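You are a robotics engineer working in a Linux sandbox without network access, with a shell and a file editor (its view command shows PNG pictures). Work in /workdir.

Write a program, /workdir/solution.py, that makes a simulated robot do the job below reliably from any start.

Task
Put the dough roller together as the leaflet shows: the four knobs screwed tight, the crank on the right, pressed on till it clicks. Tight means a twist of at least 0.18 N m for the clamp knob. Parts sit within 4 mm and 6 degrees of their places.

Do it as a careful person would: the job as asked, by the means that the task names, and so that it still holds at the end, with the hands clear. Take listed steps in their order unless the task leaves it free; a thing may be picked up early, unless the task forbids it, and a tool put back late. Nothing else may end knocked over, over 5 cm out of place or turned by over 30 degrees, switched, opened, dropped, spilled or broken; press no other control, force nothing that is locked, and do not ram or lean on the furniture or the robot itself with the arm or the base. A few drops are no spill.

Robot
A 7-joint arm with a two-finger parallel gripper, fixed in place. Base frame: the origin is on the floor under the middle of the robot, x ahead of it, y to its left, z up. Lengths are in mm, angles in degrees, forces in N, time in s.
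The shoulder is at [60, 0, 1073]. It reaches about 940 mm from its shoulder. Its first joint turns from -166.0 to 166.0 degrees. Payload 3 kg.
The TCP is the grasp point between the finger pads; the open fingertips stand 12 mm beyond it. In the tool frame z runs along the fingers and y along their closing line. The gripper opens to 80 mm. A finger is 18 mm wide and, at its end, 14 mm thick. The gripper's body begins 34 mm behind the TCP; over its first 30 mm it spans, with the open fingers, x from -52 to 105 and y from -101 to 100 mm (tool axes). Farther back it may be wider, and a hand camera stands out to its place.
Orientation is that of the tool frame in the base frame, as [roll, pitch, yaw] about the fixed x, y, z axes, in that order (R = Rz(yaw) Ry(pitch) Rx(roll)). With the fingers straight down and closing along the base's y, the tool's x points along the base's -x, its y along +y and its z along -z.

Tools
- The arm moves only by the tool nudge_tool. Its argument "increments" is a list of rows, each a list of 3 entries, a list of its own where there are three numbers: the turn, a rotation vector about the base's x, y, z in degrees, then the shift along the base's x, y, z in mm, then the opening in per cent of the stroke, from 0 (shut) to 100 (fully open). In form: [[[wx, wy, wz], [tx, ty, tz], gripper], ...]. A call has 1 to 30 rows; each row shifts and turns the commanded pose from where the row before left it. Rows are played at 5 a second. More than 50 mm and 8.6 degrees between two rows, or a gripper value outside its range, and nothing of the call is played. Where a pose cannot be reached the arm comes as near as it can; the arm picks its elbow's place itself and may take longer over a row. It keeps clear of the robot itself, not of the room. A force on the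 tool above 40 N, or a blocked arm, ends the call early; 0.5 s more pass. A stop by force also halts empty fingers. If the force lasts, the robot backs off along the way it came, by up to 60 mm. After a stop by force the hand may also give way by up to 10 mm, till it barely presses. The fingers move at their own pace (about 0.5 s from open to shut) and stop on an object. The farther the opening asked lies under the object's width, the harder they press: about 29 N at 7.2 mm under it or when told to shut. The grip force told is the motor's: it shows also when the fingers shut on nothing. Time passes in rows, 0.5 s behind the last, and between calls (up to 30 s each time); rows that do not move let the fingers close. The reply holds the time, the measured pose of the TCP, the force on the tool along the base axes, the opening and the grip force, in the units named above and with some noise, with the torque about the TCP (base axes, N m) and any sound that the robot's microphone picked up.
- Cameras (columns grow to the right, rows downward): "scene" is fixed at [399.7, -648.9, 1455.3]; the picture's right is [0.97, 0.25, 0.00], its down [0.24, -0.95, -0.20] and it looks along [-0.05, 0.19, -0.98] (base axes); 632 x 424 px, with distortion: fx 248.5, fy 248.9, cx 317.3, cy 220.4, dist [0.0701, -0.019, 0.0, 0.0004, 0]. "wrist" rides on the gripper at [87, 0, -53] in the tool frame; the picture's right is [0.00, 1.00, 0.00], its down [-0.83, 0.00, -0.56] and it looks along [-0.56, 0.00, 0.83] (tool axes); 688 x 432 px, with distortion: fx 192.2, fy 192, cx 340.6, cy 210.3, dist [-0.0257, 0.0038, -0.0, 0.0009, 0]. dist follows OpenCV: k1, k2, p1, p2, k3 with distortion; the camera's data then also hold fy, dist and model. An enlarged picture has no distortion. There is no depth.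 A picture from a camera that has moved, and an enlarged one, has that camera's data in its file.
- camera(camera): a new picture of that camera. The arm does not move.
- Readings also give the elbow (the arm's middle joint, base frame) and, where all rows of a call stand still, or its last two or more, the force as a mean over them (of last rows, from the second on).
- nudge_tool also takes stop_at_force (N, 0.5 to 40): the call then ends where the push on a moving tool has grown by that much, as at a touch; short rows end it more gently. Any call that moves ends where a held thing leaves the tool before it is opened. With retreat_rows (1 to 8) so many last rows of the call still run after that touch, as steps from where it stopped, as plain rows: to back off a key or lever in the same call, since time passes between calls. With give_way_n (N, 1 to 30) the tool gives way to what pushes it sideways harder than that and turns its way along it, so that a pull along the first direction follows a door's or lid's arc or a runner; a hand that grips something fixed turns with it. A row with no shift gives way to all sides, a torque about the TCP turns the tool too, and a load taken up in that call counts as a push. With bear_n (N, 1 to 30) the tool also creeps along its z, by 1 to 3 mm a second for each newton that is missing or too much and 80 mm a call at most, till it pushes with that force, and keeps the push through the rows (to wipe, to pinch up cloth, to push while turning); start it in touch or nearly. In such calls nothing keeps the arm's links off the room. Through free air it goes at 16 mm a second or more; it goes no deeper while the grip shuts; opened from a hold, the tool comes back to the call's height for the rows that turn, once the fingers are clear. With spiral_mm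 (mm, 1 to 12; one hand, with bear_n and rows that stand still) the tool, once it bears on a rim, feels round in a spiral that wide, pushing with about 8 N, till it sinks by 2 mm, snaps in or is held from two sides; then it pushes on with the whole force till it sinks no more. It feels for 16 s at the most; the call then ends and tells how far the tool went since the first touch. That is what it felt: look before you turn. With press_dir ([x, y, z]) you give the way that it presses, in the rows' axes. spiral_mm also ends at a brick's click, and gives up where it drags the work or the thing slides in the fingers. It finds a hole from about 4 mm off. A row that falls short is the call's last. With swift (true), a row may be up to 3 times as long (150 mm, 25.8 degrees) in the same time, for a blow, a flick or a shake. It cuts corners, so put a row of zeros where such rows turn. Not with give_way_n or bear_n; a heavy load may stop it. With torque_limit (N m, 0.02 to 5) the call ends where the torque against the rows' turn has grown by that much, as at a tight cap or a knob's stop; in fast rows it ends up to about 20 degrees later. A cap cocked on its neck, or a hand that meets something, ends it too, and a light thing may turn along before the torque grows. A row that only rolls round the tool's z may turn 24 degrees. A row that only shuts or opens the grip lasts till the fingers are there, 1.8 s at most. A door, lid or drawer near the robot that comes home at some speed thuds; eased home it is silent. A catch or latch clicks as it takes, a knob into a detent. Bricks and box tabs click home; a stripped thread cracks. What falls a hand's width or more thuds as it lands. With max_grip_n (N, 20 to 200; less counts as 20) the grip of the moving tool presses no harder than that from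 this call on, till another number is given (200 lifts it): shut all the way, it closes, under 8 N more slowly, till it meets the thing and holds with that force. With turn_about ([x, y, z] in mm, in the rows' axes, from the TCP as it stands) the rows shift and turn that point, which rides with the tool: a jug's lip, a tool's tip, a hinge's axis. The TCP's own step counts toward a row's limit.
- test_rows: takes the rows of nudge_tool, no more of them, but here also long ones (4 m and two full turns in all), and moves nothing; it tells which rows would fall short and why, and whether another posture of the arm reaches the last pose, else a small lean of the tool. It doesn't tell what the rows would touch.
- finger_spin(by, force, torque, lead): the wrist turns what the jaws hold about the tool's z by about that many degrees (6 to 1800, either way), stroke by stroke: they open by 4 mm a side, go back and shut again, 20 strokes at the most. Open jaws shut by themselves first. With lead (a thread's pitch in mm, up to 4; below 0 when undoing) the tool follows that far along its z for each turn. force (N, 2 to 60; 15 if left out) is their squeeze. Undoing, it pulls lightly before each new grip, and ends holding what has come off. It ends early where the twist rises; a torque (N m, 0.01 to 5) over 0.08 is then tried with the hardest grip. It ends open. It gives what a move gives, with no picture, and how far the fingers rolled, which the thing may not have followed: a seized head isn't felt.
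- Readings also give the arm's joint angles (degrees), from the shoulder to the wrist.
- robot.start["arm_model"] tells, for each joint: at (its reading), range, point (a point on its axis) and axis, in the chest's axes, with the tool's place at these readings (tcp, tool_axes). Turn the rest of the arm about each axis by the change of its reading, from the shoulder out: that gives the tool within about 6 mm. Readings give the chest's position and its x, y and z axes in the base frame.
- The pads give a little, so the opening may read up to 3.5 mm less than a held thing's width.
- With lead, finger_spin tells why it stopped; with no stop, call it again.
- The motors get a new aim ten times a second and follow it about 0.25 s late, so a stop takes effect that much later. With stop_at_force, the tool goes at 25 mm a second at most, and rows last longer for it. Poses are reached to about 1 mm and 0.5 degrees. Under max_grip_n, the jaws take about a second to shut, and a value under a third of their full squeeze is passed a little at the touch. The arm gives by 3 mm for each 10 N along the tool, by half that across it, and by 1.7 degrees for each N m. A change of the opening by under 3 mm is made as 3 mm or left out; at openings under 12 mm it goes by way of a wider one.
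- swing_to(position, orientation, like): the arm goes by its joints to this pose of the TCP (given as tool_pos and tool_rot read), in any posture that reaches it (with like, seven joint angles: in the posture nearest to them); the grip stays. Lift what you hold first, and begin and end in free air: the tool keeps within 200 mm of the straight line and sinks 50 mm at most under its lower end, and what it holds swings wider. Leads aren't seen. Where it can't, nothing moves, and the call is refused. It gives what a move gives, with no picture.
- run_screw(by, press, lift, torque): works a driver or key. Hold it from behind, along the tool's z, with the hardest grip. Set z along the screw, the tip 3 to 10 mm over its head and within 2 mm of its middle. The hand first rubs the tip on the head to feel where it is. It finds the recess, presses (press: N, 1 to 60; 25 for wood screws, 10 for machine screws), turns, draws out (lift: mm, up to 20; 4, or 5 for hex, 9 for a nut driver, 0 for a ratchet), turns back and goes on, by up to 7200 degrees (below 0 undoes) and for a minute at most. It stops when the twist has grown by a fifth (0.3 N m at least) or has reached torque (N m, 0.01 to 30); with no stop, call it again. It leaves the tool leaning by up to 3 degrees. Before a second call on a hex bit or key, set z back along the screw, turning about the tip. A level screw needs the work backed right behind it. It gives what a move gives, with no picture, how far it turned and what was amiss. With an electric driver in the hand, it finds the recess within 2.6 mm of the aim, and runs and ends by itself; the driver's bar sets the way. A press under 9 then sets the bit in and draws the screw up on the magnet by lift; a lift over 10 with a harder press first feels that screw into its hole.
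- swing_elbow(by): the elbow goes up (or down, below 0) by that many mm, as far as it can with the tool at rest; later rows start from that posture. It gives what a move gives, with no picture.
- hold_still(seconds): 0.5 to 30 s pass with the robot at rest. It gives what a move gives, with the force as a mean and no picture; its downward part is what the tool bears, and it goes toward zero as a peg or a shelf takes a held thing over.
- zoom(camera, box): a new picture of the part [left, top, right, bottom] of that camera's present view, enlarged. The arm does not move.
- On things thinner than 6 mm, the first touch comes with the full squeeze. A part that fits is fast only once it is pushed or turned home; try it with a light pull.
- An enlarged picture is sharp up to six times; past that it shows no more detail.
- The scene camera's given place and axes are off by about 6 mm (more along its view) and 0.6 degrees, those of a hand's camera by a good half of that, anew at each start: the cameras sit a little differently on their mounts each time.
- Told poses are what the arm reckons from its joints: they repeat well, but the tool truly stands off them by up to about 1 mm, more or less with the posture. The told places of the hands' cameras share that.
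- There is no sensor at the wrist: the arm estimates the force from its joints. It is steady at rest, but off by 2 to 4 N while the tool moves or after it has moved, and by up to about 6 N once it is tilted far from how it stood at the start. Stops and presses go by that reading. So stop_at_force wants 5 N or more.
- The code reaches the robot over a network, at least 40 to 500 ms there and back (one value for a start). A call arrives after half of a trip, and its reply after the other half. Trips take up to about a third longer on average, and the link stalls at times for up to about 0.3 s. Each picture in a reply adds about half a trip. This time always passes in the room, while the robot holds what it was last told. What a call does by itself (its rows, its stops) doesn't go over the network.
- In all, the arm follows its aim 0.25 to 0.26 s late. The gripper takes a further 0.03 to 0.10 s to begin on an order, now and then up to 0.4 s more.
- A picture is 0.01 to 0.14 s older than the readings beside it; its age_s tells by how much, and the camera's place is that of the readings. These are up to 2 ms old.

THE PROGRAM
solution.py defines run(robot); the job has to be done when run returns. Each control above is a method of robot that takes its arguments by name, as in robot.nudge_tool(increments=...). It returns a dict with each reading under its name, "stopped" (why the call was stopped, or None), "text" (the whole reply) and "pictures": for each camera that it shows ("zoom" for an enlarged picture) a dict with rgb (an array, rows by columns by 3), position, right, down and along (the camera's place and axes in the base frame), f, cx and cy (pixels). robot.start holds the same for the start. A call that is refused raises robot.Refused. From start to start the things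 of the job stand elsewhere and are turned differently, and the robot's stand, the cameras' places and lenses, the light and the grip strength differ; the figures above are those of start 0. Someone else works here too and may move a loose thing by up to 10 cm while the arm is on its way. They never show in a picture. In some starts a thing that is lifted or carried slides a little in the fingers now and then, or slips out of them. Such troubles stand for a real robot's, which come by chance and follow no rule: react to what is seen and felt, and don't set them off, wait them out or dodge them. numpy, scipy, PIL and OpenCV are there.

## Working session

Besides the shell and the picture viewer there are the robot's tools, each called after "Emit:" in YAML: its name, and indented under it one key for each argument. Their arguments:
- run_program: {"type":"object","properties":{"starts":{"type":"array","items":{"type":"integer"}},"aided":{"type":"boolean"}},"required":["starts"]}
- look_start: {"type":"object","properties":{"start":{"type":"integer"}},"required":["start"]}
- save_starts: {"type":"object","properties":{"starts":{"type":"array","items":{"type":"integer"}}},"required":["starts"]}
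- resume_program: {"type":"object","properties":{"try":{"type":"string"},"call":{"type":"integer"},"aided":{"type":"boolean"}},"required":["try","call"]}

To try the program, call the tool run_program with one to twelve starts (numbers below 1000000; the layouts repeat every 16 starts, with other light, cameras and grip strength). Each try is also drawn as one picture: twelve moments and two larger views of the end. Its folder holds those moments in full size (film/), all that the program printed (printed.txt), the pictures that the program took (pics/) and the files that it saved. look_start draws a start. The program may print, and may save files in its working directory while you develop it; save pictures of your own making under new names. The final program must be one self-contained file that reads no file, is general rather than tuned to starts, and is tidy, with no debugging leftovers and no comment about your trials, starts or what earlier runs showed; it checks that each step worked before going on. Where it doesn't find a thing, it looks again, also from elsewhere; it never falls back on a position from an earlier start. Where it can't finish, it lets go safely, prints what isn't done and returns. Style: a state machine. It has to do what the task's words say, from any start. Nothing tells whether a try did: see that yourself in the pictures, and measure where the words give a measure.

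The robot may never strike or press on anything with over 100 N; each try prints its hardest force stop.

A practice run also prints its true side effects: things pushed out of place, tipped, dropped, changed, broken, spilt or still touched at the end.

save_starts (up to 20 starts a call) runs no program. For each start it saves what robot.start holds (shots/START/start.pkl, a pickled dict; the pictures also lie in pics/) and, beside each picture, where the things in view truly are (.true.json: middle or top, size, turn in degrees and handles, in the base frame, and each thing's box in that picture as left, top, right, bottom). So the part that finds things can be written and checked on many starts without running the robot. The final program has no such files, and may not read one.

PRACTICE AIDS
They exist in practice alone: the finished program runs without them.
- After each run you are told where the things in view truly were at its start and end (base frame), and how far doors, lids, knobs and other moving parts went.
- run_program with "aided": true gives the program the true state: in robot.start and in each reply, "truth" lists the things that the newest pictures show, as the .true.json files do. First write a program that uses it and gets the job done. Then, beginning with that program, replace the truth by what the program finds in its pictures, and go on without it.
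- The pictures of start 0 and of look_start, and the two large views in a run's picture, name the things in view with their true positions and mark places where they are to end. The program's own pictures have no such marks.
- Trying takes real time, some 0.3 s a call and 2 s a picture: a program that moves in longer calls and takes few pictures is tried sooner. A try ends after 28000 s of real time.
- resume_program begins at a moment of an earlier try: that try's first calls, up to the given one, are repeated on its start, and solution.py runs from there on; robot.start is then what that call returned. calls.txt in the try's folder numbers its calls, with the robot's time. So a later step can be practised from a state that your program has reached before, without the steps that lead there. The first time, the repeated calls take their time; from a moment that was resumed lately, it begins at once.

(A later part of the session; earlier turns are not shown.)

View /workdir/pics/leaf0.png

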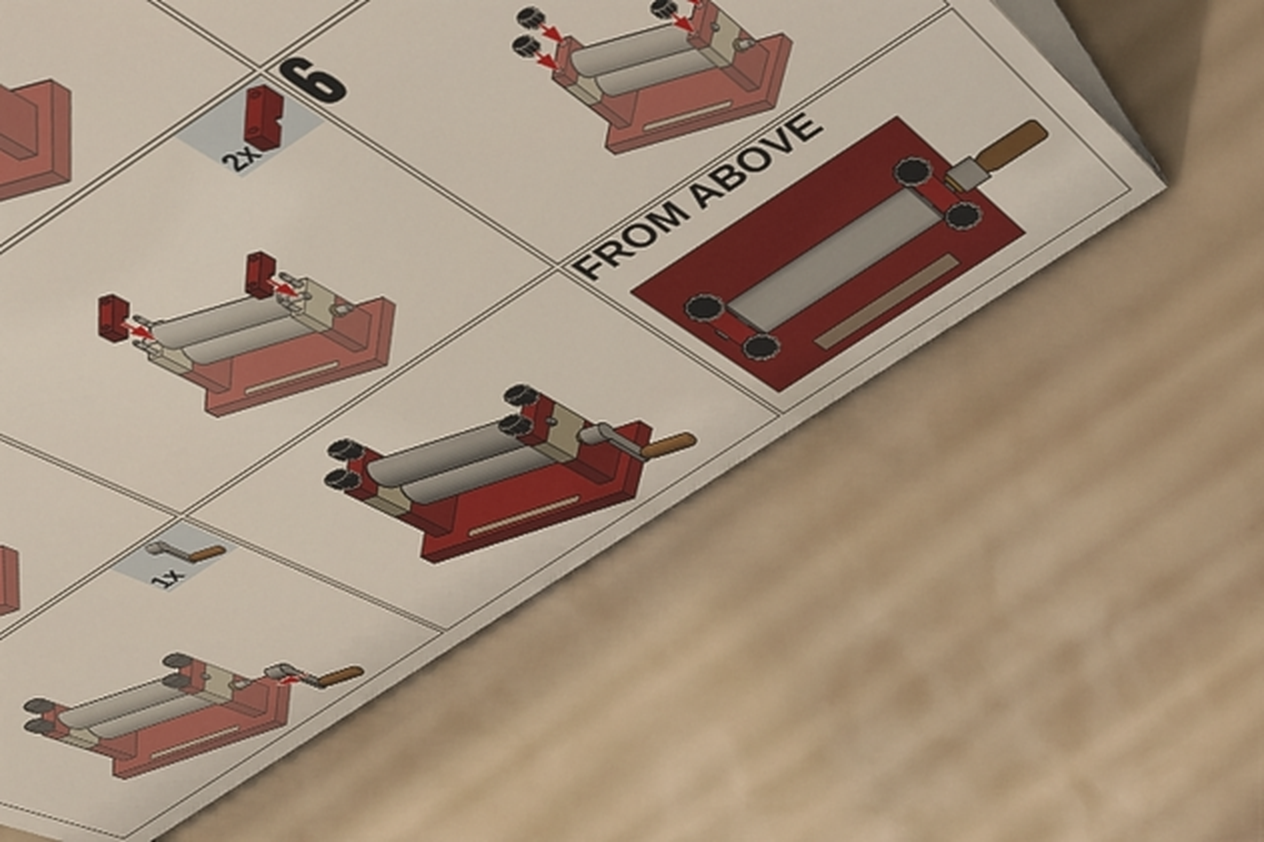

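View /workdir/pics/leaf1.png

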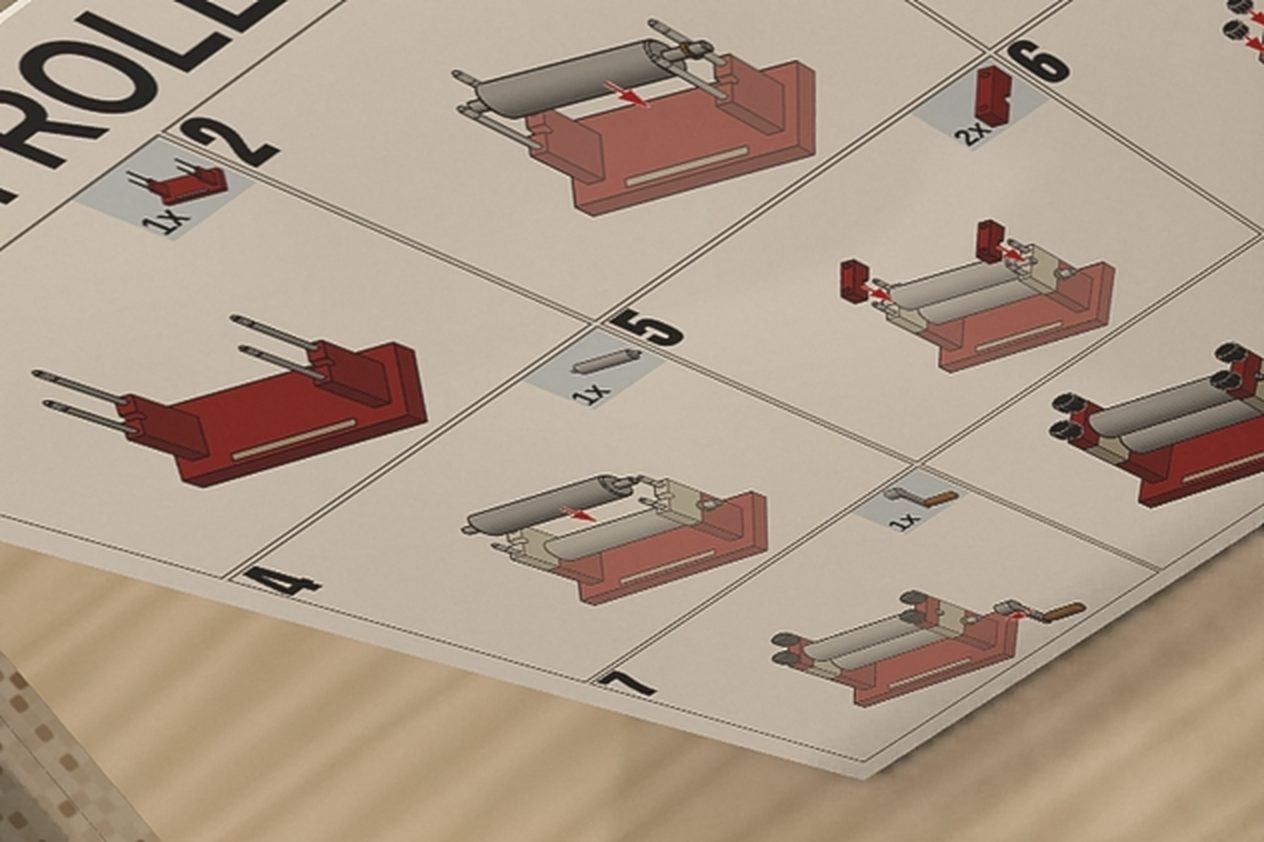

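View /workdir/pics/leaf2.png

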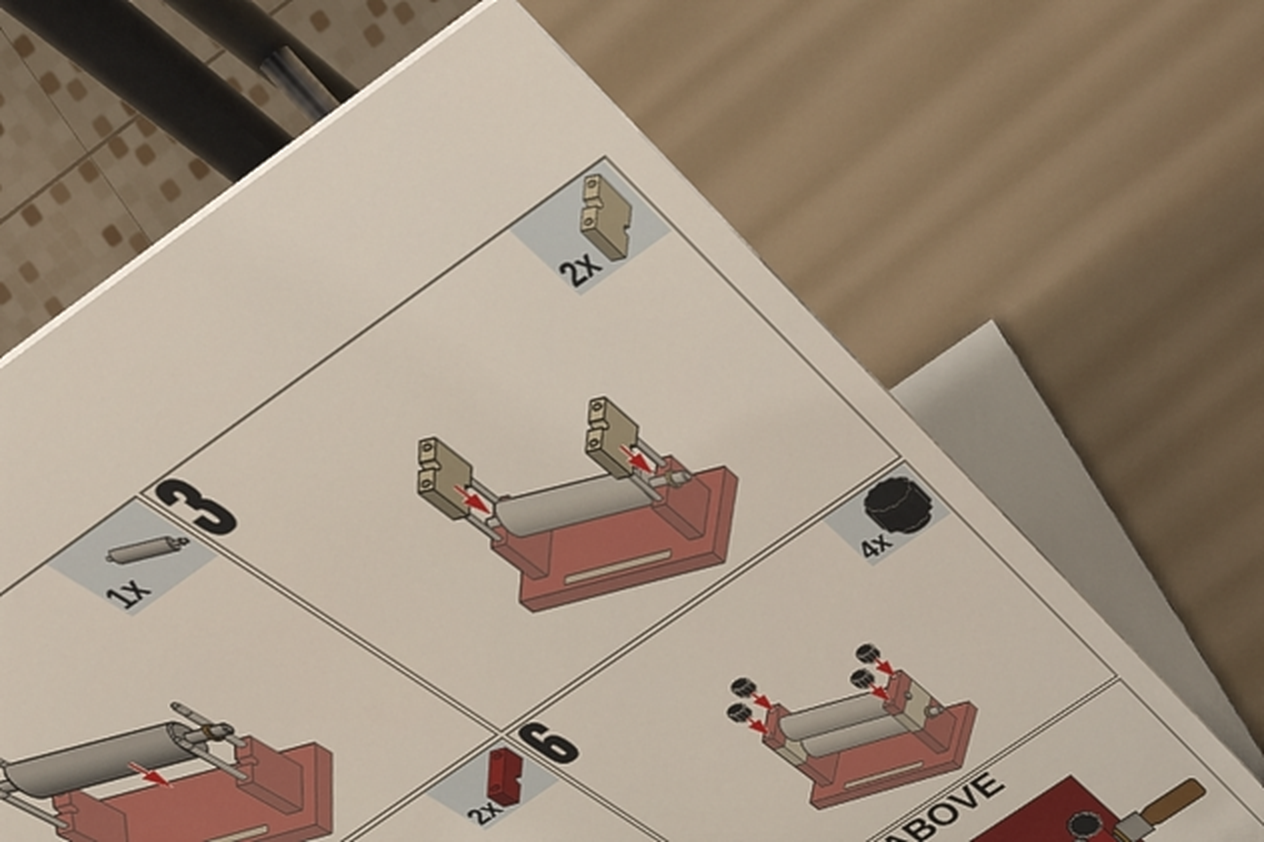

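View /workdir/pics/all0.png

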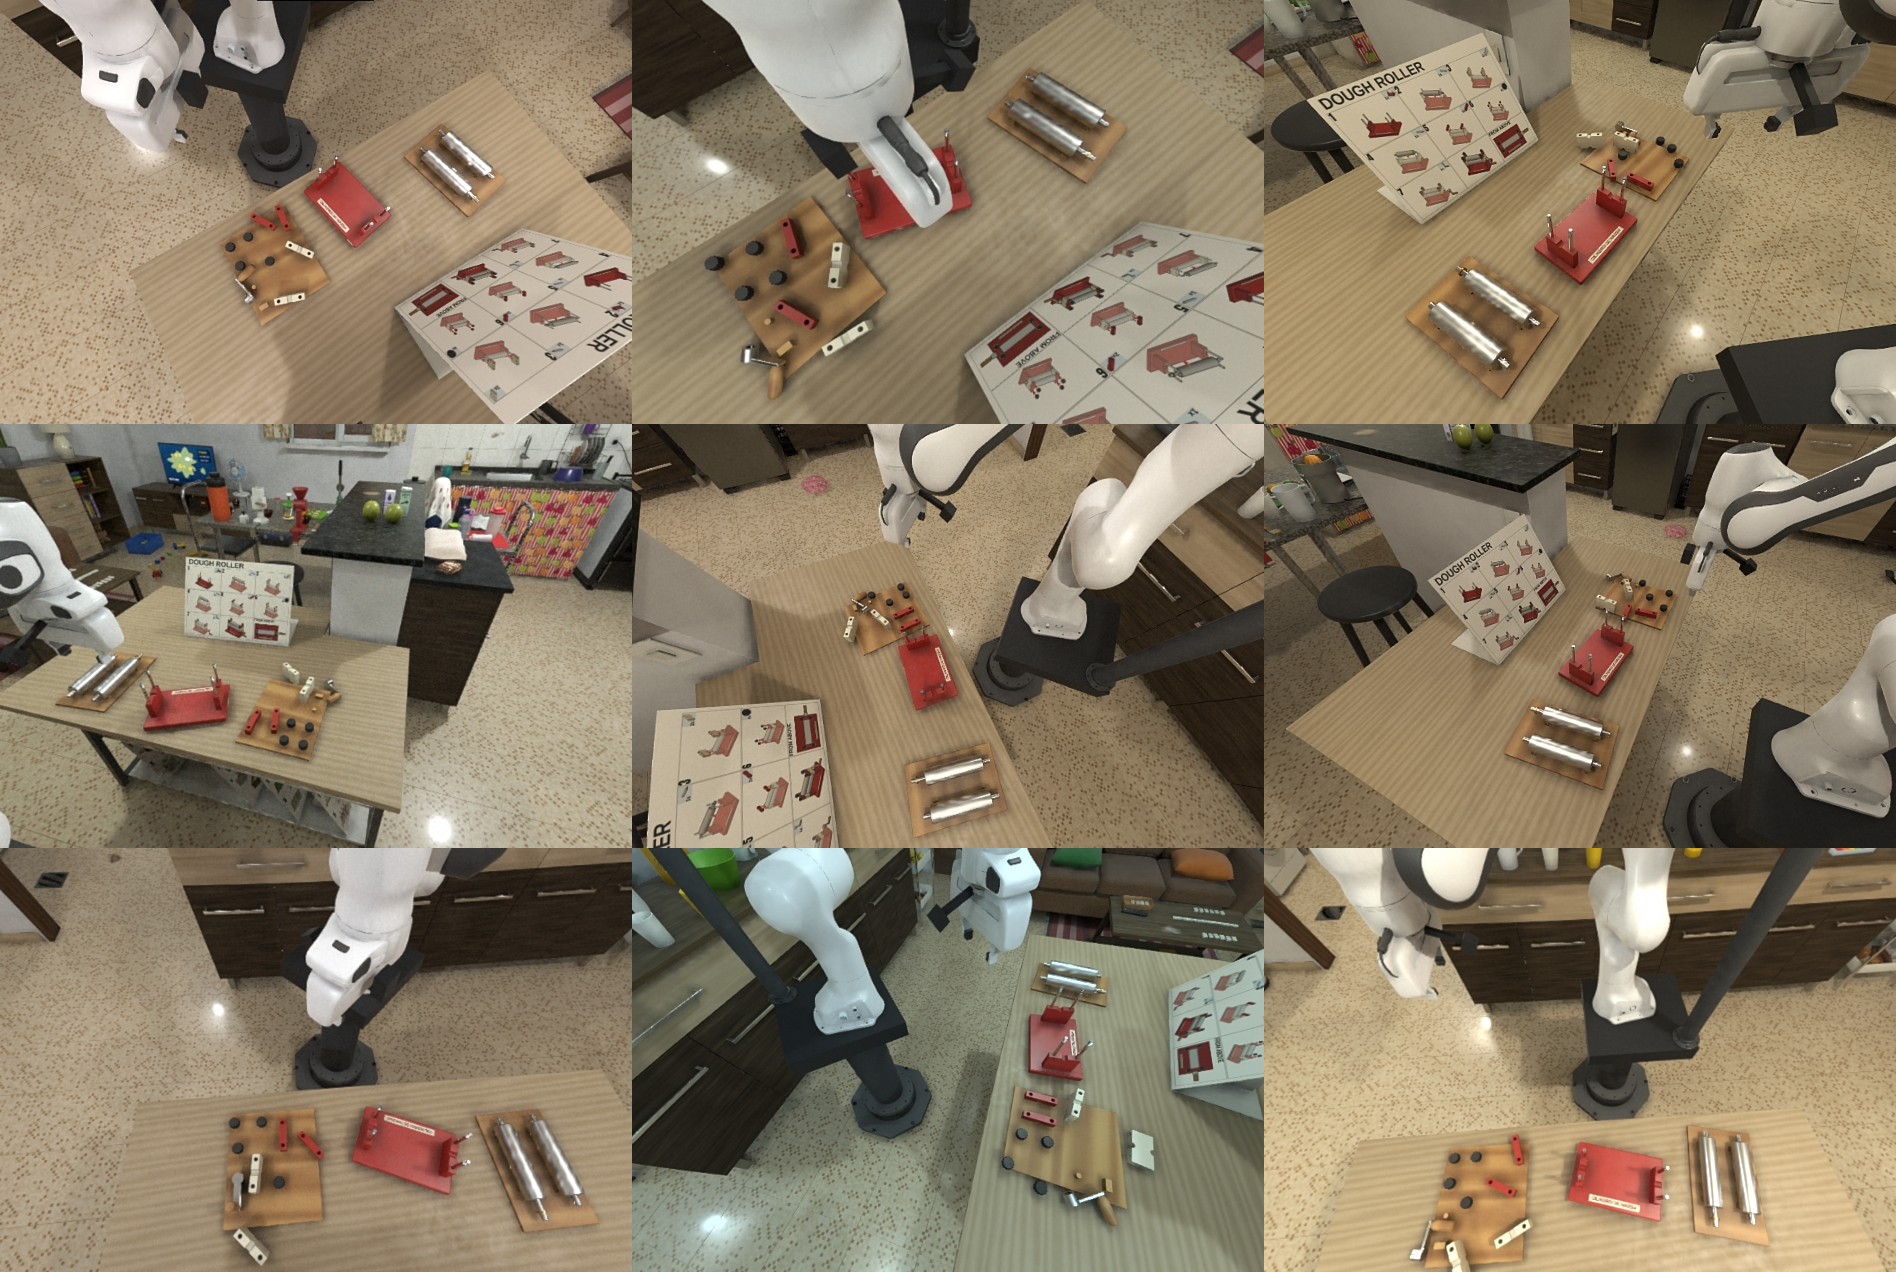

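View /workdir/pics/all1.png

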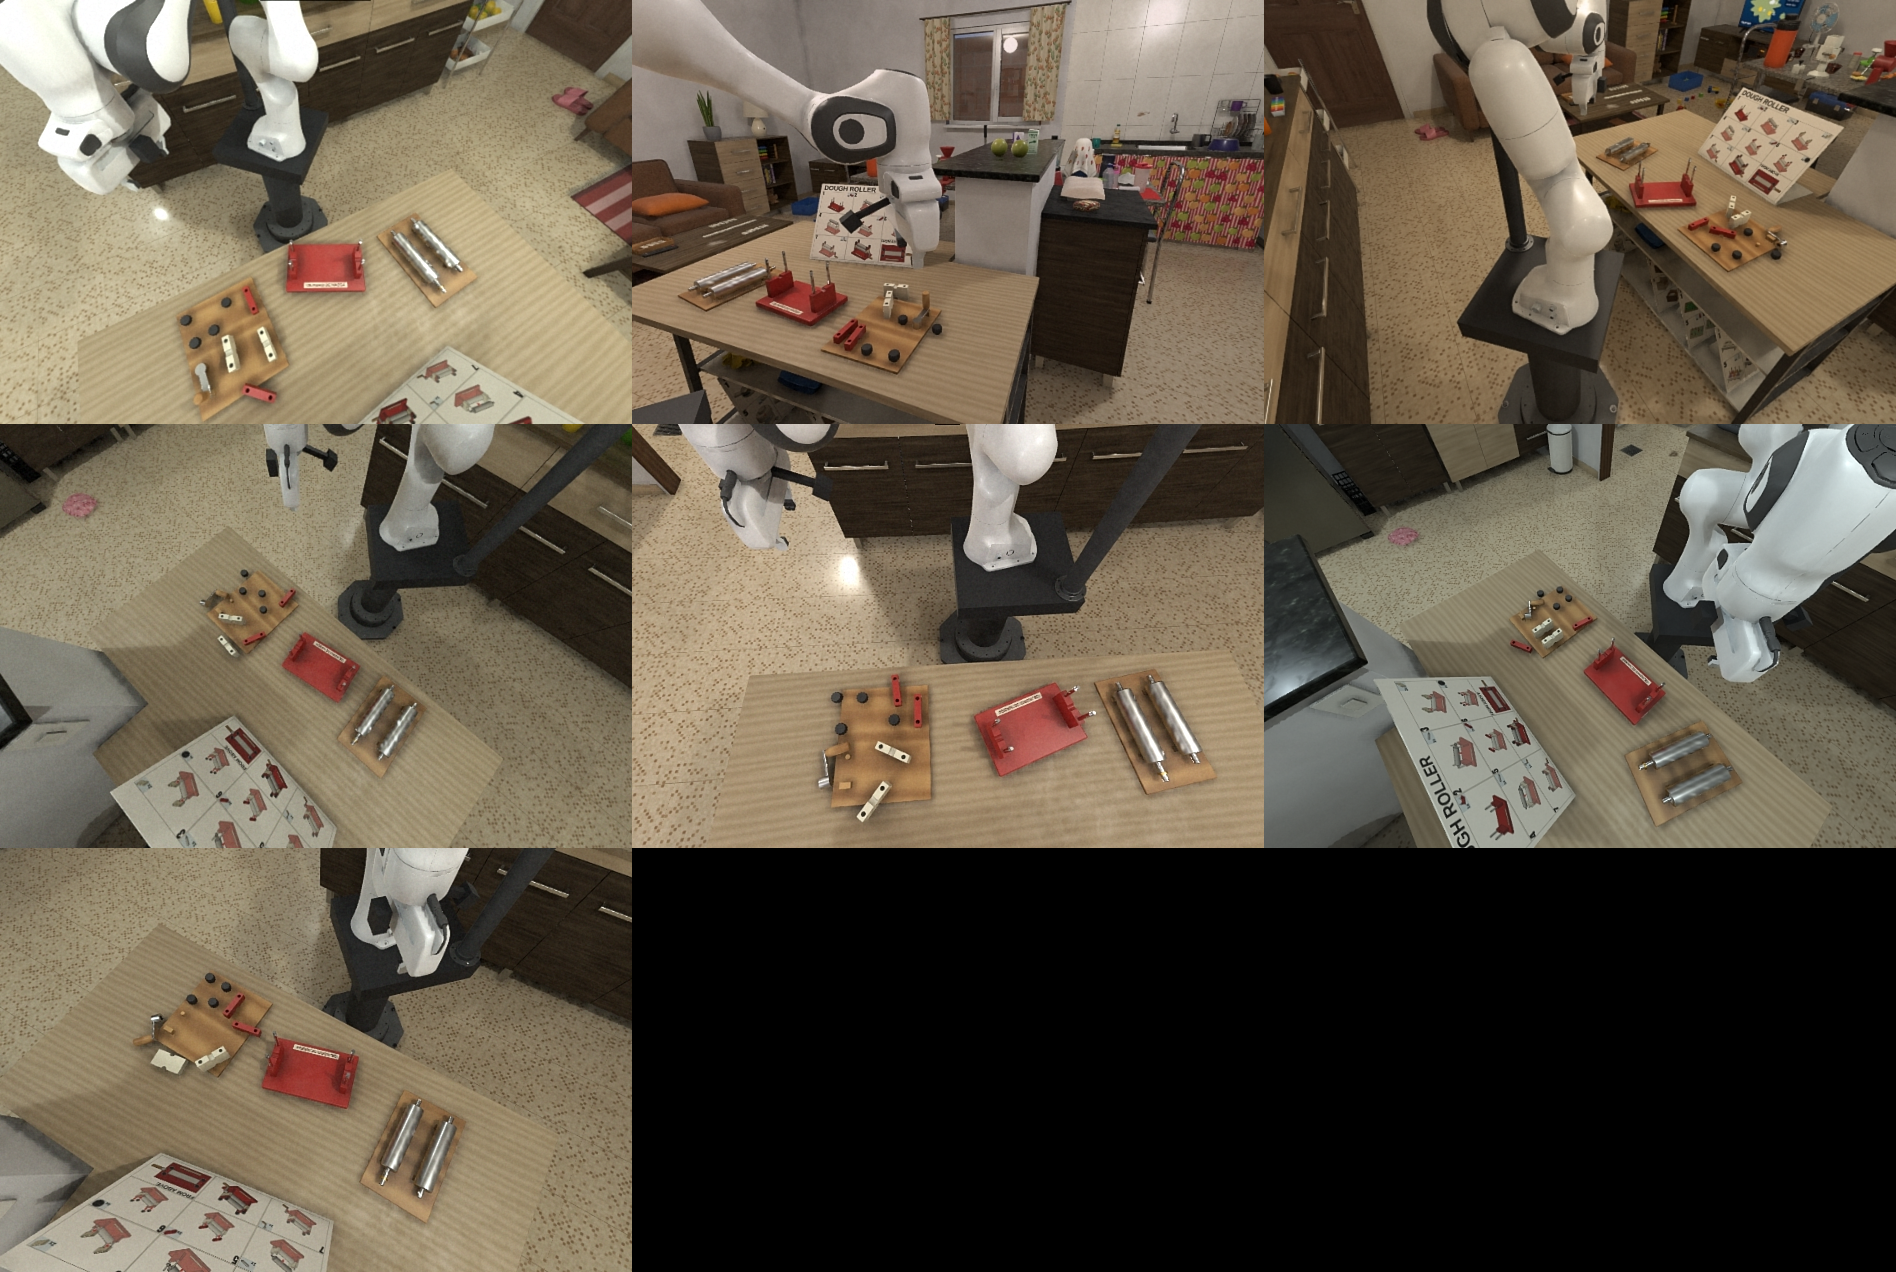

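```bash
cd /workdir && python3 -c "
import json,pickle
for k in range(16):
    s=pickle.load(open(f'shots/{k}/start.pkl','rb'))
    print('---',k,s['tool_pos'],s['tool_rot'],s['joint angles'],s['chest position'],s['arm_model']['point'][0])
    for c in ('scene','wrist'):
        p=s['pictures'][c]; print('  ',c,p['rgb'].shape,p['position'],p['along'],p['f'],p['cx'],p['cy'],p.get('dist'),p.get('model'))
    seen={}
    for c in ('scene','wrist'):
        for t in json.load(open(f'shots/{k}/pics/000_{c}.true.json'))['things']:
            seen[(t['name'],tuple(t['centre']))]=t
    for t in seen.values():
        if t['name']=='clamp knob' and t['tilt']==0 and t['foot_top_z'][0]-seen[[q for q in seen if q[0]=='roller frame'][0]]['foot_top_z'][0]==8: continue
        print('    ',t['name'],t['centre'],t['yaw'],t['tilt'],t['foot_top_z'],{a:b for a,b in t.items() if a not in ('name','centre','yaw','tilt','foot_top_z','size','box')})
"
```

```text
--- 0 [115.6, -432.3, 1042.7] [-180.0, 0.0, -180.0] [-80.7, -17.3, -1.9, 141.8, -0.6, 55.5, -82.2] [-0.1, -0.1, 1073.0] [60.0, 0.0, 0.0]
   scene (424, 632, 3) [ 399.7 -648.9 1455.3] [-0.0488  0.1925 -0.9801] 248.5 317.3 220.4 [ 0.0701 -0.019   0.      0.0004  0.    ] radial
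   wrist (432, 688, 3) [  29.1 -433.4 1095.6] [ 0.5628  0.     -0.8267] 192.2 340.6 210.3 [-0.0257  0.0038 -0.      0.0009  0.    ] radial
     roller frame [440.0, -440.0, 812.0] -34.0 0 [740.0, 884.0] {}
     drive roller [698.0, -292.0, 768.0] -124.0 90 [747.0, 789.0] {}
     plain roller [735.0, -221.0, 768.0] -124.0 90 [747.0, 789.0] {}
     tall bearing block [345.0, -602.0, 769.0] 80.0 0 [748.0, 790.0] {}
     top bearing block [274.0, -528.0, 758.0] -141.0 0 [748.0, 768.0] {}
     tall bearing block [352.0, -728.0, 769.0] 115.0 0 [748.0, 790.0] {}
     top bearing block [225.0, -552.0, 758.0] -105.0 0 [748.0, 768.0] {}
     crank [241.0, -718.0, 759.0] 149.0 90 [745.0, 773.0] {}
     parts board [283.0, -651.0, 751.0] -135.0 0 [740.0, 762.0] {}
--- 1 [180.9, 485.9, 1005.3] [-180.0, 0.0, -180.0] [75.8, -3.3, 0.2, 132.9, 0.0, 50.5, 76.0] [0.0, -0.0, 1073.0] [60.0, 0.0, 0.0]
   scene (424, 632, 3) [ 219.   648.7 1295.3] [-0.1612 -0.2143 -0.9634] 288.3 317.3 220.4 [ 0.0701 -0.019   0.      0.0004  0.    ] radial
   wrist (432, 688, 3) [  94.6  484.5 1058.3] [ 5.619e-01  3.000e-04 -8.272e-01] 192.2 340.6 210.3 [-0.0257  0.0038 -0.      0.0009  0.    ] radial
     roller frame [152.0, 430.0, 812.0] -19.0 0 [740.0, 884.0] {}
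     drive roller [-149.0, 499.0, 768.0] 15.0 90 [747.0, 789.0] {}
     plain roller [-224.0, 470.0, 768.0] 15.0 90 [747.0, 789.0] {}
     tall bearing block [388.0, 593.0, 761.0] 84.0 0 [740.0, 782.0] {}
     top bearing block [443.0, 506.0, 758.0] 25.0 0 [748.0, 768.0] {}
     tall bearing block [338.0, 481.0, 769.0] 143.0 0 [748.0, 790.0] {}
     top bearing block [384.0, 381.0, 758.0] 167.0 0 [748.0, 768.0] {}
     crank [532.0, 549.0, 752.0] 135.0 106 [724.0, 781.0] {}
     parts board [413.0, 451.0, 751.0] 4.0 0 [740.0, 762.0] {}
     leaflet [43.0, 839.0, 873.0] -2.0 0 [740.0, 1005.0] {}
--- 2 [392.6, 209.3, 1049.0] [180.0, 0.0, 180.0] [32.3, -25.8, -0.1, 148.4, 0.0, 57.3, 32.2] [-0.1, 0.0, 1073.2] [60.0, 0.0, 0.0]
   scene (424, 632, 3) [  53.6  499.5 1296.4] [ 0.6154 -0.0905 -0.783 ] 282.2 317.3 220.4 [ 0.0701 -0.019   0.      0.0004  0.    ] radial
   wrist (432, 688, 3) [ 306.1  208.3 1102. ] [ 5.626e-01 -1.000e-04 -8.268e-01] 192.2 340.6 210.3 [-0.0257  0.0038 -0.      0.0009  0.    ] radial
     roller frame [440.0, 429.0, 812.0] -48.0 0 [740.0, 884.0] {}
     drive roller [312.0, 633.0, 768.0] -42.0 90 [747.0, 789.0] {}
     plain roller [246.0, 679.0, 768.0] -42.0 90 [747.0, 789.0] {}
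     tall bearing block [745.0, 264.0, 769.0] -44.0 0 [748.0, 790.0] {}
     top bearing block [587.0, 262.0, 758.0] -45.0 0 [748.0, 768.0] {}
     tall bearing block [774.0, 368.0, 766.0] -15.0 8 [740.0, 792.0] {}
     top bearing block [645.0, 327.0, 758.0] -95.0 0 [748.0, 768.0] {}
     clamp knob [759.0, 147.0, 750.0] 48.0 0 [740.0, 760.0] {}
     crank [808.0, 252.0, 759.0] -127.0 90 [745.0, 773.0] {}
     parts board [686.0, 248.0, 751.0] -45.0 0 [740.0, 762.0] {}
--- 3 [402.6, 79.6, 1066.7] [179.8, 0.1, 179.7] [12.7, -35.3, 0.3, 152.9, 0.3, 62.2, 13.1] [-0.1, 0.0, 1072.9] [60.0, 0.0, 0.0]
   scene (424, 632, 3) [  54.5 -498.7 1457.4] [ 0.7693  0.2142 -0.6019] 308.7 317.3 220.4 [ 0.0701 -0.019   0.      0.0004  0.    ] radial
   wrist (432, 688, 3) [ 316.1   78.9 1119.6] [ 0.5632  0.0011 -0.8263] 192.2 340.6 210.3 [-0.0257  0.0038 -0.      0.0009  0.    ] radial
     roller frame [559.0, 29.0, 812.0] 114.0 0 [740.0, 884.0] {}
     drive roller [601.0, 306.0, 768.0] -86.0 90 [747.0, 789.0] {}
     plain roller [586.0, 386.0, 768.0] -86.0 90 [747.0, 789.0] {}
     tall bearing block [761.0, -219.0, 765.0] 142.0 9 [740.0, 790.0] {}
     top bearing block [550.0, -180.0, 758.0] -90.0 0 [748.0, 768.0] {}
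     tall bearing block [701.0, -295.0, 769.0] 83.0 0 [748.0, 790.0] {}
     top bearing block [570.0, -239.0, 758.0] -75.0 0 [748.0, 768.0] {}
     crank [727.0, -359.0, 755.0] -122.0 80 [734.0, 777.0] {}
--- 4 [477.1, 88.6, 1040.6] [-180.0, 0.1, -180.0] [11.8, -18.9, 0.2, 143.7, 0.1, 55.2, 11.9] [0.1, 0.1, 1073.1] [60.0, 0.0, 0.0]
   scene (424, 632, 3) [ 220.7  498.1 1455.5] [ 0.1288 -0.3274 -0.936 ] 217.5 317.3 220.4 [ 0.0701 -0.019   0.      0.0004  0.    ] radial
   wrist (432, 688, 3) [ 390.6   87.5 1093.8] [ 0.5625 -0.0016 -0.8268] 192.2 340.6 210.3 [-0.0257  0.0038 -0.      0.0009  0.    ] radial
     roller frame [359.0, 354.0, 812.0] -49.0 0 [740.0, 884.0] {}
     drive roller [185.0, 587.0, 768.0] -55.0 90 [747.0, 789.0] {}
     plain roller [132.0, 648.0, 768.0] -55.0 90 [747.0, 789.0] {}
     tall bearing block [575.0, 250.0, 769.0] 70.0 0 [748.0, 790.0] {}
     top bearing block [478.0, 228.0, 758.0] -41.0 0 [748.0, 768.0] {}
     tall bearing block [652.0, 319.0, 769.0] -164.0 0 [748.0, 790.0] {}
     top bearing block [520.0, 192.0, 758.0] -41.0 0 [748.0, 768.0] {}
     crank [674.0, 204.0, 757.0] -12.0 103 [736.0, 777.0] {}
     parts board [578.0, 221.0, 751.0] -41.0 0 [740.0, 762.0] {}
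--- 5 [430.0, -197.4, 1002.9] [179.9, 0.0, -179.9] [4.7, -19.8, -32.7, 147.4, -13.7, 50.3, -17.7] [0.0, -0.0, 1073.1] [60.0, 0.0, 0.0]
   scene (424, 632, 3) [ 401.8  496.5 1456.6] [ 0.3063 -0.5952 -0.7429] 289.0 317.3 220.4 [ 0.0701 -0.019   0.      0.0004  0.    ] radial
   wrist (432, 688, 3) [ 345.5 -198.7 1054. ] [ 0.5628  0.0014 -0.8266] 192.2 340.6 210.3 [-0.0257  0.0038 -0.      0.0009  0.    ] radial
     roller frame [620.0, -30.0, 812.0] -97.0 0 [740.0, 884.0] {}
     drive roller [595.0, 193.0, 768.0] -82.0 90 [747.0, 789.0] {}
     plain roller [574.0, 271.0, 768.0] -82.0 90 [747.0, 789.0] {}
     tall bearing block [697.0, -266.0, 769.0] -95.0 0 [748.0, 790.0] {}
     top bearing block [556.0, -296.0, 758.0] -82.0 0 [748.0, 768.0] {}
     tall bearing block [658.0, -377.0, 769.0] 33.0 0 [748.0, 790.0] {}
     top bearing block [618.0, -267.0, 758.0] -176.0 0 [748.0, 768.0] {}
     crank [720.0, -443.0, 756.0] -121.0 90 [741.0, 771.0] {}
     parts board [610.0, -360.0, 751.0] -90.0 0 [740.0, 762.0] {}
--- 6 [240.0, -354.0, 1076.2] [-180.0, 0.0, 179.9] [-62.1, -26.7, -0.9, 144.9, -0.5, 61.8, -62.6] [-0.0, 0.0, 1073.0] [60.0, 0.0, 0.0]
   scene (424, 632, 3) [ 398.3 -647.9 1455.8] [-0.3005  0.3493 -0.8875] 286.6 317.3 220.4 [ 0.0701 -0.019   0.      0.0004  0.    ] radial
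   wrist (432, 688, 3) [ 153.7 -355.2 1129.4] [ 5.616e-01  8.000e-04 -8.274e-01] 192.2 340.6 210.3 [-0.0257  0.0038 -0.      0.0009  0.    ] radial
     roller frame [460.0, -390.0, 812.0] -158.0 0 [740.0, 884.0] {}
     drive roller [670.0, -260.0, 768.0] -133.0 90 [747.0, 789.0] {}
     plain roller [717.0, -195.0, 768.0] -133.0 90 [747.0, 789.0] {}
     tall bearing block [240.0, -657.0, 769.0] 40.0 0 [748.0, 790.0] {}
     top bearing block [290.0, -530.0, 758.0] -96.0 0 [748.0, 768.0] {}
     tall bearing block [327.0, -752.0, 765.0] 90.0 8 [740.0, 791.0] {}
     top bearing block [223.0, -555.0, 758.0] -135.0 0 [748.0, 768.0] {}
     crank [235.0, -709.0, 784.0] -45.0 0 [748.0, 820.0] {}
     parts board [247.0, -615.0, 751.0] -135.0 0 [740.0, 762.0] {}
--- 7 [323.7, -263.9, 1021.7] [180.0, 0.0, -180.0] [-42.1, -27.5, -2.9, 154.1, -1.7, 53.4, -43.7] [0.0, 0.1, 1073.0] [60.0, 0.0, 0.0]
   scene (424, 632, 3) [  51.4 -647.3 1296.1] [ 0.2455  0.4617 -0.8524] 218.3 317.3 220.4 [ 0.0701 -0.019   0.      0.0004  0.    ] radial
   wrist (432, 688, 3) [ 237.3 -265.  1075. ] [ 0.5625 -0.0016 -0.8267] 192.2 340.6 210.3 [-0.0257  0.0038 -0.      0.0009  0.    ] radial
     roller frame [519.0, -430.0, 812.0] 51.0 0 [740.0, 884.0] {}
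     drive roller [735.0, -265.0, 768.0] -140.0 90 [747.0, 789.0] {}
     plain roller [790.0, -206.0, 768.0] -140.0 90 [747.0, 789.0] {}
     tall bearing block [421.0, -605.0, 769.0] -56.0 0 [748.0, 790.0] {}
     top bearing block [368.0, -552.0, 758.0] -135.0 0 [748.0, 768.0] {}
     tall bearing block [488.0, -748.0, 748.0] -136.0 90 [740.0, 756.0] {}
     top bearing block [329.0, -590.0, 758.0] -135.0 0 [748.0, 768.0] {}
     clamp knob [237.0, -707.0, 750.0] -57.0 0 [740.0, 760.0] {}
     crank [301.0, -778.0, 752.0] -11.0 103 [727.0, 777.0] {}
--- 8 [481.6, 205.3, 1081.7] [180.0, 0.0, 179.9] [25.4, -13.9, 0.6, 132.4, 0.2, 61.5, 25.9] [0.1, -0.0, 1073.2] [60.0, 0.0, 0.0]
   scene (424, 632, 3) [ 219.8  647.2 1455.9] [-0.0322 -0.4818 -0.8757] 258.3 317.3 220.4 [ 0.0701 -0.019   0.      0.0004  0.    ] radial
   wrist (432, 688, 3) [ 395.5  204.5 1135.2] [ 0.5609 -0.0034 -0.8279] 192.2 340.6 210.3 [-0.0257  0.0038 -0.      0.0009  0.    ] radial
     roller frame [127.0, 584.0, 812.0] 164.0 0 [740.0, 884.0] {}
     drive roller [-100.0, 590.0, 768.0] -12.0 90 [747.0, 789.0] {}
     plain roller [-180.0, 599.0, 768.0] -12.0 90 [747.0, 789.0] {}
     tall bearing block [485.0, 716.0, 769.0] -155.0 0 [748.0, 790.0] {}
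     top bearing block [377.0, 496.0, 758.0] -166.0 0 [748.0, 768.0] {}
     tall bearing block [372.0, 676.0, 769.0] -65.0 0 [748.0, 790.0] {}
     top bearing block [412.0, 581.0, 758.0] 63.0 0 [748.0, 768.0] {}
     crank [550.0, 675.0, 755.0] -100.0 90 [738.0, 771.0] {}
--- 9 [-45.7, -433.7, 1044.7] [180.0, 0.0, 180.0] [-101.8, -15.6, -1.8, 139.8, -0.6, 55.8, -103.3] [0.2, 0.1, 1073.1] [60.0, 0.0, 0.0]
   scene (424, 632, 3) [ 399.1 -647.3 1454.9] [-0.1464  0.4501 -0.8809] 247.7 317.3 220.4 [ 0.0701 -0.019   0.      0.0004  0.    ] radial
   wrist (432, 688, 3) [-132.1 -435.  1098.3] [ 5.620e-01  8.000e-04 -8.271e-01] 192.2 340.6 210.3 [-0.0257  0.0038 -0.      0.0009  0.    ] radial
     roller frame [348.0, -435.0, 812.0] 19.0 0 [740.0, 884.0] {}
     drive roller [591.0, -337.0, 768.0] -130.0 90 [747.0, 789.0] {}
     plain roller [635.0, -270.0, 768.0] -130.0 90 [747.0, 789.0] {}
     tall bearing block [271.0, -667.0, 769.0] -133.0 0 [748.0, 790.0] {}
     top bearing block [183.0, -586.0, 758.0] -133.0 0 [748.0, 768.0] {}
     tall bearing block [195.0, -711.0, 769.0] -138.0 0 [748.0, 790.0] {}
     top bearing block [291.0, -762.0, 756.0] 92.0 10 [740.0, 771.0] {}
     crank [163.0, -779.0, 784.0] -43.0 0 [748.0, 820.0] {}
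     parts board [172.0, -685.0, 751.0] -133.0 0 [740.0, 762.0] {}
--- 10 [551.2, 27.2, 1057.3] [180.0, -0.1, 180.0] [2.7, -8.5, 0.4, 130.5, 0.1, 58.1, 3.1] [-0.1, 0.0, 1073.1] [60.0, 0.0, 0.0]
   scene (424, 632, 3) [ 402.2 -494.9 1299.2] [ 0.3844  0.8685 -0.3131] 328.6 317.3 220.4 [ 0.0701 -0.019   0.      0.0004  0.    ] radial
   wrist (432, 688, 3) [ 465.1   25.8 1110.5] [ 5.605e-01  5.000e-04 -8.282e-01] 192.2 340.6 210.3 [-0.0257  0.0038 -0.      0.0009  0.    ] radial
     roller frame [347.0, 467.0, 812.0] -50.0 0 [740.0, 884.0] {}
     drive roller [177.0, 647.0, 768.0] -54.0 90 [747.0, 789.0] {}
     plain roller [123.0, 706.0, 768.0] -54.0 90 [747.0, 789.0] {}
     tall bearing block [567.0, 317.0, 769.0] -22.0 0 [748.0, 790.0] {}
     top bearing block [445.0, 262.0, 758.0] -45.0 0 [748.0, 768.0] {}
     tall bearing block [609.0, 390.0, 761.0] 56.0 0 [740.0, 782.0] {}
     top bearing block [464.0, 228.0, 758.0] 142.0 0 [748.0, 768.0] {}
     clamp knob [661.0, 181.0, 750.0] -45.0 0 [740.0, 760.0] {}
     crank [638.0, 235.0, 784.0] 45.0 0 [748.0, 820.0] {}
     parts board [544.0, 248.0, 751.0] -45.0 0 [740.0, 762.0] {}
--- 11 [-30.7, 483.8, 1080.7] [180.0, 0.0, -180.0] [36.3, -20.3, 59.6, 127.6, 19.4, 64.4, 85.6] [0.2, 0.1, 1073.2] [60.0, 0.0, 0.0]
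   scene (424, 632, 3) [ 218.8 -495.7 1457.2] [-0.2105  0.7331 -0.6468] 325.6 317.3 220.4 [ 0.0701 -0.019   0.      0.0004  0.    ] radial
   wrist (432, 688, 3) [-117.   482.8 1133.8] [ 0.5608 -0.0017 -0.8279] 192.2 340.6 210.3 [-0.0257  0.0038 -0.      0.0009  0.    ] radial
     roller frame [242.0, 550.0, 812.0] 20.0 0 [740.0, 884.0] {}
     drive roller [101.0, 817.0, 768.0] -29.0 90 [747.0, 789.0] {}
     plain roller [27.0, 847.0, 768.0] -29.0 90 [747.0, 789.0] {}
     tall bearing block [476.0, 515.0, 769.0] -9.0 0 [748.0, 790.0] {}
     top bearing block [375.0, 403.0, 758.0] -45.0 0 [748.0, 768.0] {}
     tall bearing block [498.0, 449.0, 769.0] -45.0 0 [748.0, 790.0] {}
     top bearing block [448.0, 383.0, 758.0] 83.0 0 [748.0, 768.0] {}
     clamp knob [594.0, 328.0, 750.0] -145.0 0 [740.0, 760.0] {}
     crank [613.0, 411.0, 759.0] 131.0 90 [746.0, 772.0] {}
--- 12 [441.8, 108.7, 1008.1] [180.0, 0.0, -179.8] [14.4, -21.5, 1.5, 151.2, 0.7, 50.3, 15.1] [0.1, 0.0, 1073.1] [60.0, 0.0, 0.0]
   scene (424, 632, 3) [ 399.9  648.4 1455.3] [-0.011  -0.2753 -0.9613] 214.2 317.3 220.4 [ 0.0701 -0.019   0.      0.0004  0.    ] radial
   wrist (432, 688, 3) [ 355.5  107.2 1061. ] [ 5.612e-01  8.000e-04 -8.277e-01] 192.2 340.6 210.3 [-0.0257  0.0038 -0.      0.0009  0.    ] radial
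     roller frame [383.0, 530.0, 812.0] -34.0 0 [740.0, 884.0] {}
     drive roller [231.0, 684.0, 768.0] -41.0 90 [747.0, 789.0] {}
     plain roller [165.0, 730.0, 768.0] -41.0 90 [747.0, 789.0] {}
     tall bearing block [684.0, 457.0, 761.0] 41.0 0 [740.0, 782.0] {}
     top bearing block [493.0, 282.0, 758.0] -38.0 0 [748.0, 768.0] {}
     tall bearing block [675.0, 364.0, 769.0] -100.0 0 [748.0, 790.0] {}
     top bearing block [602.0, 430.0, 758.0] -66.0 0 [748.0, 768.0] {}
     clamp knob [651.0, 175.0, 750.0] -7.0 0 [740.0, 760.0] {}
     crank [746.0, 281.0, 756.0] -117.0 78 [733.0, 779.0] {}
     parts board [615.0, 318.0, 751.0] -45.0 0 [740.0, 762.0] {}
--- 13 [485.7, 204.8, 1052.4] [180.0, 0.0, 179.9] [24.1, -11.6, 1.6, 134.6, 0.4, 57.0, 25.5] [0.0, 0.1, 1073.1] [60.0, 0.0, 0.0]
   scene (424, 632, 3) [ 219.9  647.6 1455.6] [-0.0255 -0.4042 -0.9143] 290.8 317.3 220.4 [ 0.0701 -0.019   0.      0.0004  0.    ] radial
   wrist (432, 688, 3) [ 399.3  204.1 1105.5] [ 5.623e-01 -1.000e-04 -8.269e-01] 192.2 340.6 210.3 [-0.0257  0.0038 -0.      0.0009  0.    ] radial
     roller frame [22.0, 550.0, 812.0] 19.0 0 [740.0, 884.0] {}
     drive roller [-218.0, 567.0, 768.0] 10.0 90 [747.0, 789.0] {}
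     plain roller [-295.0, 544.0, 768.0] 10.0 90 [747.0, 789.0] {}
     tall bearing block [333.0, 589.0, 769.0] -116.0 0 [748.0, 790.0] {}
     top bearing block [280.0, 500.0, 758.0] 0.0 0 [748.0, 768.0] {}
     tall bearing block [368.0, 677.0, 769.0] 140.0 0 [748.0, 790.0] {}
     top bearing block [331.0, 448.0, 758.0] 7.0 0 [748.0, 768.0] {}
     clamp knob [474.0, 454.0, 751.0] 132.0 7 [739.0, 763.0] {}
     crank [461.0, 603.0, 755.0] -76.0 90 [739.0, 771.0] {}
--- 14 [183.1, 419.5, 1073.0] [-180.0, 0.0, 180.0] [72.5, -19.0, 1.1, 138.7, 0.4, 60.3, 73.3] [-0.0, 0.2, 1073.0] [60.0, 0.0, 0.0]
   scene (424, 632, 3) [ 400.2  647.2 1454.8] [ 0.0385 -0.4674 -0.8832] 228.7 317.3 220.4 [ 0.0701 -0.019   0.      0.0004  0.    ] radial
   wrist (432, 688, 3) [  96.6  418.5 1126.1] [ 5.638e-01 -6.000e-04 -8.259e-01] 192.2 340.6 210.3 [-0.0257  0.0038 -0.      0.0009  0.    ] radial
     roller frame [292.0, 405.0, 812.0] -44.0 0 [740.0, 884.0] {}
     drive roller [161.0, 588.0, 768.0] -64.0 90 [747.0, 789.0] {}
     plain roller [118.0, 656.0, 768.0] -64.0 90 [747.0, 789.0] {}
     tall bearing block [530.0, 276.0, 769.0] -45.0 0 [748.0, 790.0] {}
     top bearing block [637.0, 303.0, 750.0] 71.0 0 [740.0, 760.0] {}
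     tall bearing block [569.0, 237.0, 769.0] -45.0 0 [748.0, 790.0] {}
     top bearing block [435.0, 199.0, 758.0] 126.0 0 [748.0, 768.0] {}
     clamp knob [608.0, 69.0, 750.0] 65.0 0 [740.0, 760.0] {}
     crank [614.0, 150.0, 759.0] -76.0 90 [745.0, 773.0] {}
     roller cradle [144.0, 625.0, 747.0] -64.0 0 [740.0, 755.0] {}
--- 15 [188.7, 324.1, 1048.4] [-179.9, -0.1, 179.9] [67.3, -34.6, 1.0, 155.2, 0.7, 59.5, 67.9] [-0.1, -0.0, 1073.0] [60.0, 0.0, 0.0]
   scene (424, 632, 3) [ 399.5  648.1 1455.4] [-0.0817 -0.3199 -0.9439] 288.3 317.3 220.4 [ 0.0701 -0.019   0.      0.0004  0.    ] radial
   wrist (432, 688, 3) [ 102.4  323.5 1101.6] [ 0.5617 -0.0019 -0.8273] 192.2 340.6 210.3 [-0.0257  0.0038 -0.      0.0009  0.    ] radial
     roller frame [362.0, 421.0, 812.0] -28.0 0 [740.0, 884.0] {}
     drive roller [202.0, 636.0, 768.0] -44.0 90 [747.0, 789.0] {}
     plain roller [138.0, 684.0, 768.0] -44.0 90 [747.0, 789.0] {}
     tall bearing block [592.0, 334.0, 769.0] -70.0 0 [748.0, 790.0] {}
     top bearing block [499.0, 265.0, 758.0] -124.0 0 [748.0, 768.0] {}
     tall bearing block [704.0, 307.0, 748.0] -126.0 90 [740.0, 756.0] {}
     top bearing block [520.0, 187.0, 758.0] -45.0 0 [748.0, 768.0] {}
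     crank [747.0, 205.0, 752.0] 88.0 100 [729.0, 775.0] {}
```

```bash
cd /workdir && python3 -m pip list 2>/dev/null | head -30; ls $(python3 -c "import numpy,os;print(os.path.dirname(os.path.dirname(numpy.__file__)))"); which gcc g++ cc; cat > solution.py <<'EOF'
import numpy as np, time, os
from scipy.spatial.transform import Rotation as Rot
def rotm(r): return Rot.from_euler('xyz',r['tool_rot'],degrees=True).as_matrix()
def down(yaw,tilt=0):
    c,s=np.cos(np.radians(yaw)),np.sin(np.radians(yaw))
    R=np.array([[-c,-s,0],[-s,c,0],[0,0,-1.]])
    return R@Rot.from_euler('y',tilt,degrees=True).as_matrix()
class A:
    def __init__(s,robot): s.r=robot; s.last=robot.start; s.g=100
    def move(s,p,R,**kw):
        p0=np.array(s.last['tool_pos']); R0=rotm(s.last)
        w=Rot.from_matrix(R@R0.T).as_rotvec(degrees=True); d=np.array(p)-p0
        n=int(max(1,np.ceil(np.linalg.norm(d)/45),np.ceil(np.linalg.norm(w)/8)))
        t=time.time()
        s.last=s.r.nudge_tool(increments=[[list(w/n),list(d/n),s.g]]*n,**kw)
        print('move',n,'real',round(time.time()-t,2),np.round(p,1),s.last['tool_pos'],s.last['tool_rot'],s.last['joint angles'],s.last['t'],list(s.last['pictures']),s.last['stopped'])
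    def look(s,target,yaw,tilt,dist,half):
        R=down(yaw,tilt)
        d=np.array([-0.34,0,0.94]); d/=np.linalg.norm(d)
        d=np.array([-0.1,0,1.]); d/=np.linalg.norm(d)
        cam=np.array(target)-R@d*dist
        s.move(cam-R@np.array([87,0,-53.]),R)
        s.zoom(target,half)
    def zoom(s,target,half):
        R=rotm(s.last); p=np.array(s.last['tool_pos'])
        q=R.T@(np.array(target)-p)-np.array([87,0,-53.])
        x=q[1]; y=-0.827*q[0]-0.562*q[2]; z=-0.562*q[0]+0.827*q[2]
        u=340.6+192*x/z; v=210.3+192*y/z; h=192*half/z
        t=time.time()
        r=s.r.zoom(camera='wrist',box=[int(max(0,u-h*1.59)),int(max(0,v-h)),int(min(688,u+h*1.59)),int(min(432,v+h))])
        print('zoom real',round(time.time()-t,2),r['pictures']['zoom']['rgb'].shape,r['pictures']['zoom']['f'],r['text'][-200:])
def run(robot):
    print(os.getcwd(),os.listdir('.'))
    a=A(robot)
    T=robot.start['truth']
    get=lambda n:[t for t in T if t['name']==n]
    c=np.array(get('crank')[0]['centre'])
    a.look(c,-60,0,200,50)
    print(a.last['text']); print(a.last.keys())
    a.look(c,-120,0,200,50)
    c=np.array(get('tall bearing block')[0]['centre'])
    a.look(c,-60,0,200,50)
    c=np.array(get('roller frame')[0]['centre'])
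    a.look(c,-34,0,260,120)
    a.look(c,-124,0,260,120)
    c=np.array([698,-292,768.])+np.array([np.cos(np.radians(-34)),np.sin(np.radians(-34)),0])*90
    a.move([600,-350,1000],down(-34))
    a.look(c,-34,0,170,35)
    a.look(c,56,0,170,35)
EOF
```

```text
OpenGL
PIL
__pycache__
absl
absl_py-2.2.2.dist-info
etils
etils-1.12.0.dist-info
fsspec
fsspec-2024.12.0.dist-info
glfw
glfw-2.10.0.dist-info
importlib_resources
importlib_resources-6.4.4.dist-info
mujoco
mujoco-3.10.0.dist-info
mujoco.libs
numpy
numpy-2.3.5.dist-info
numpy.libs
pillow-12.3.0.dist-info
pillow.libs
pyopengl-3.1.10.dist-info
scipy
scipy-1.16.1.dist-info
scipy.libs
typing_extensions-4.15.0.dist-info
typing_extensions.py
zipp
zipp-3.21.0.dist-infowhich: no gcc in (/usr/local/sbin:/usr/local/bin:/usr/sbin:/usr/bin:/sbin:/bin)
which: no g++ in (/usr/local/sbin:/usr/local/bin:/usr/sbin:/usr/bin:/sbin:/bin)
which: no cc in (/usr/local/sbin:/usr/local/bin:/usr/sbin:/usr/bin:/sbin:/bin)
```

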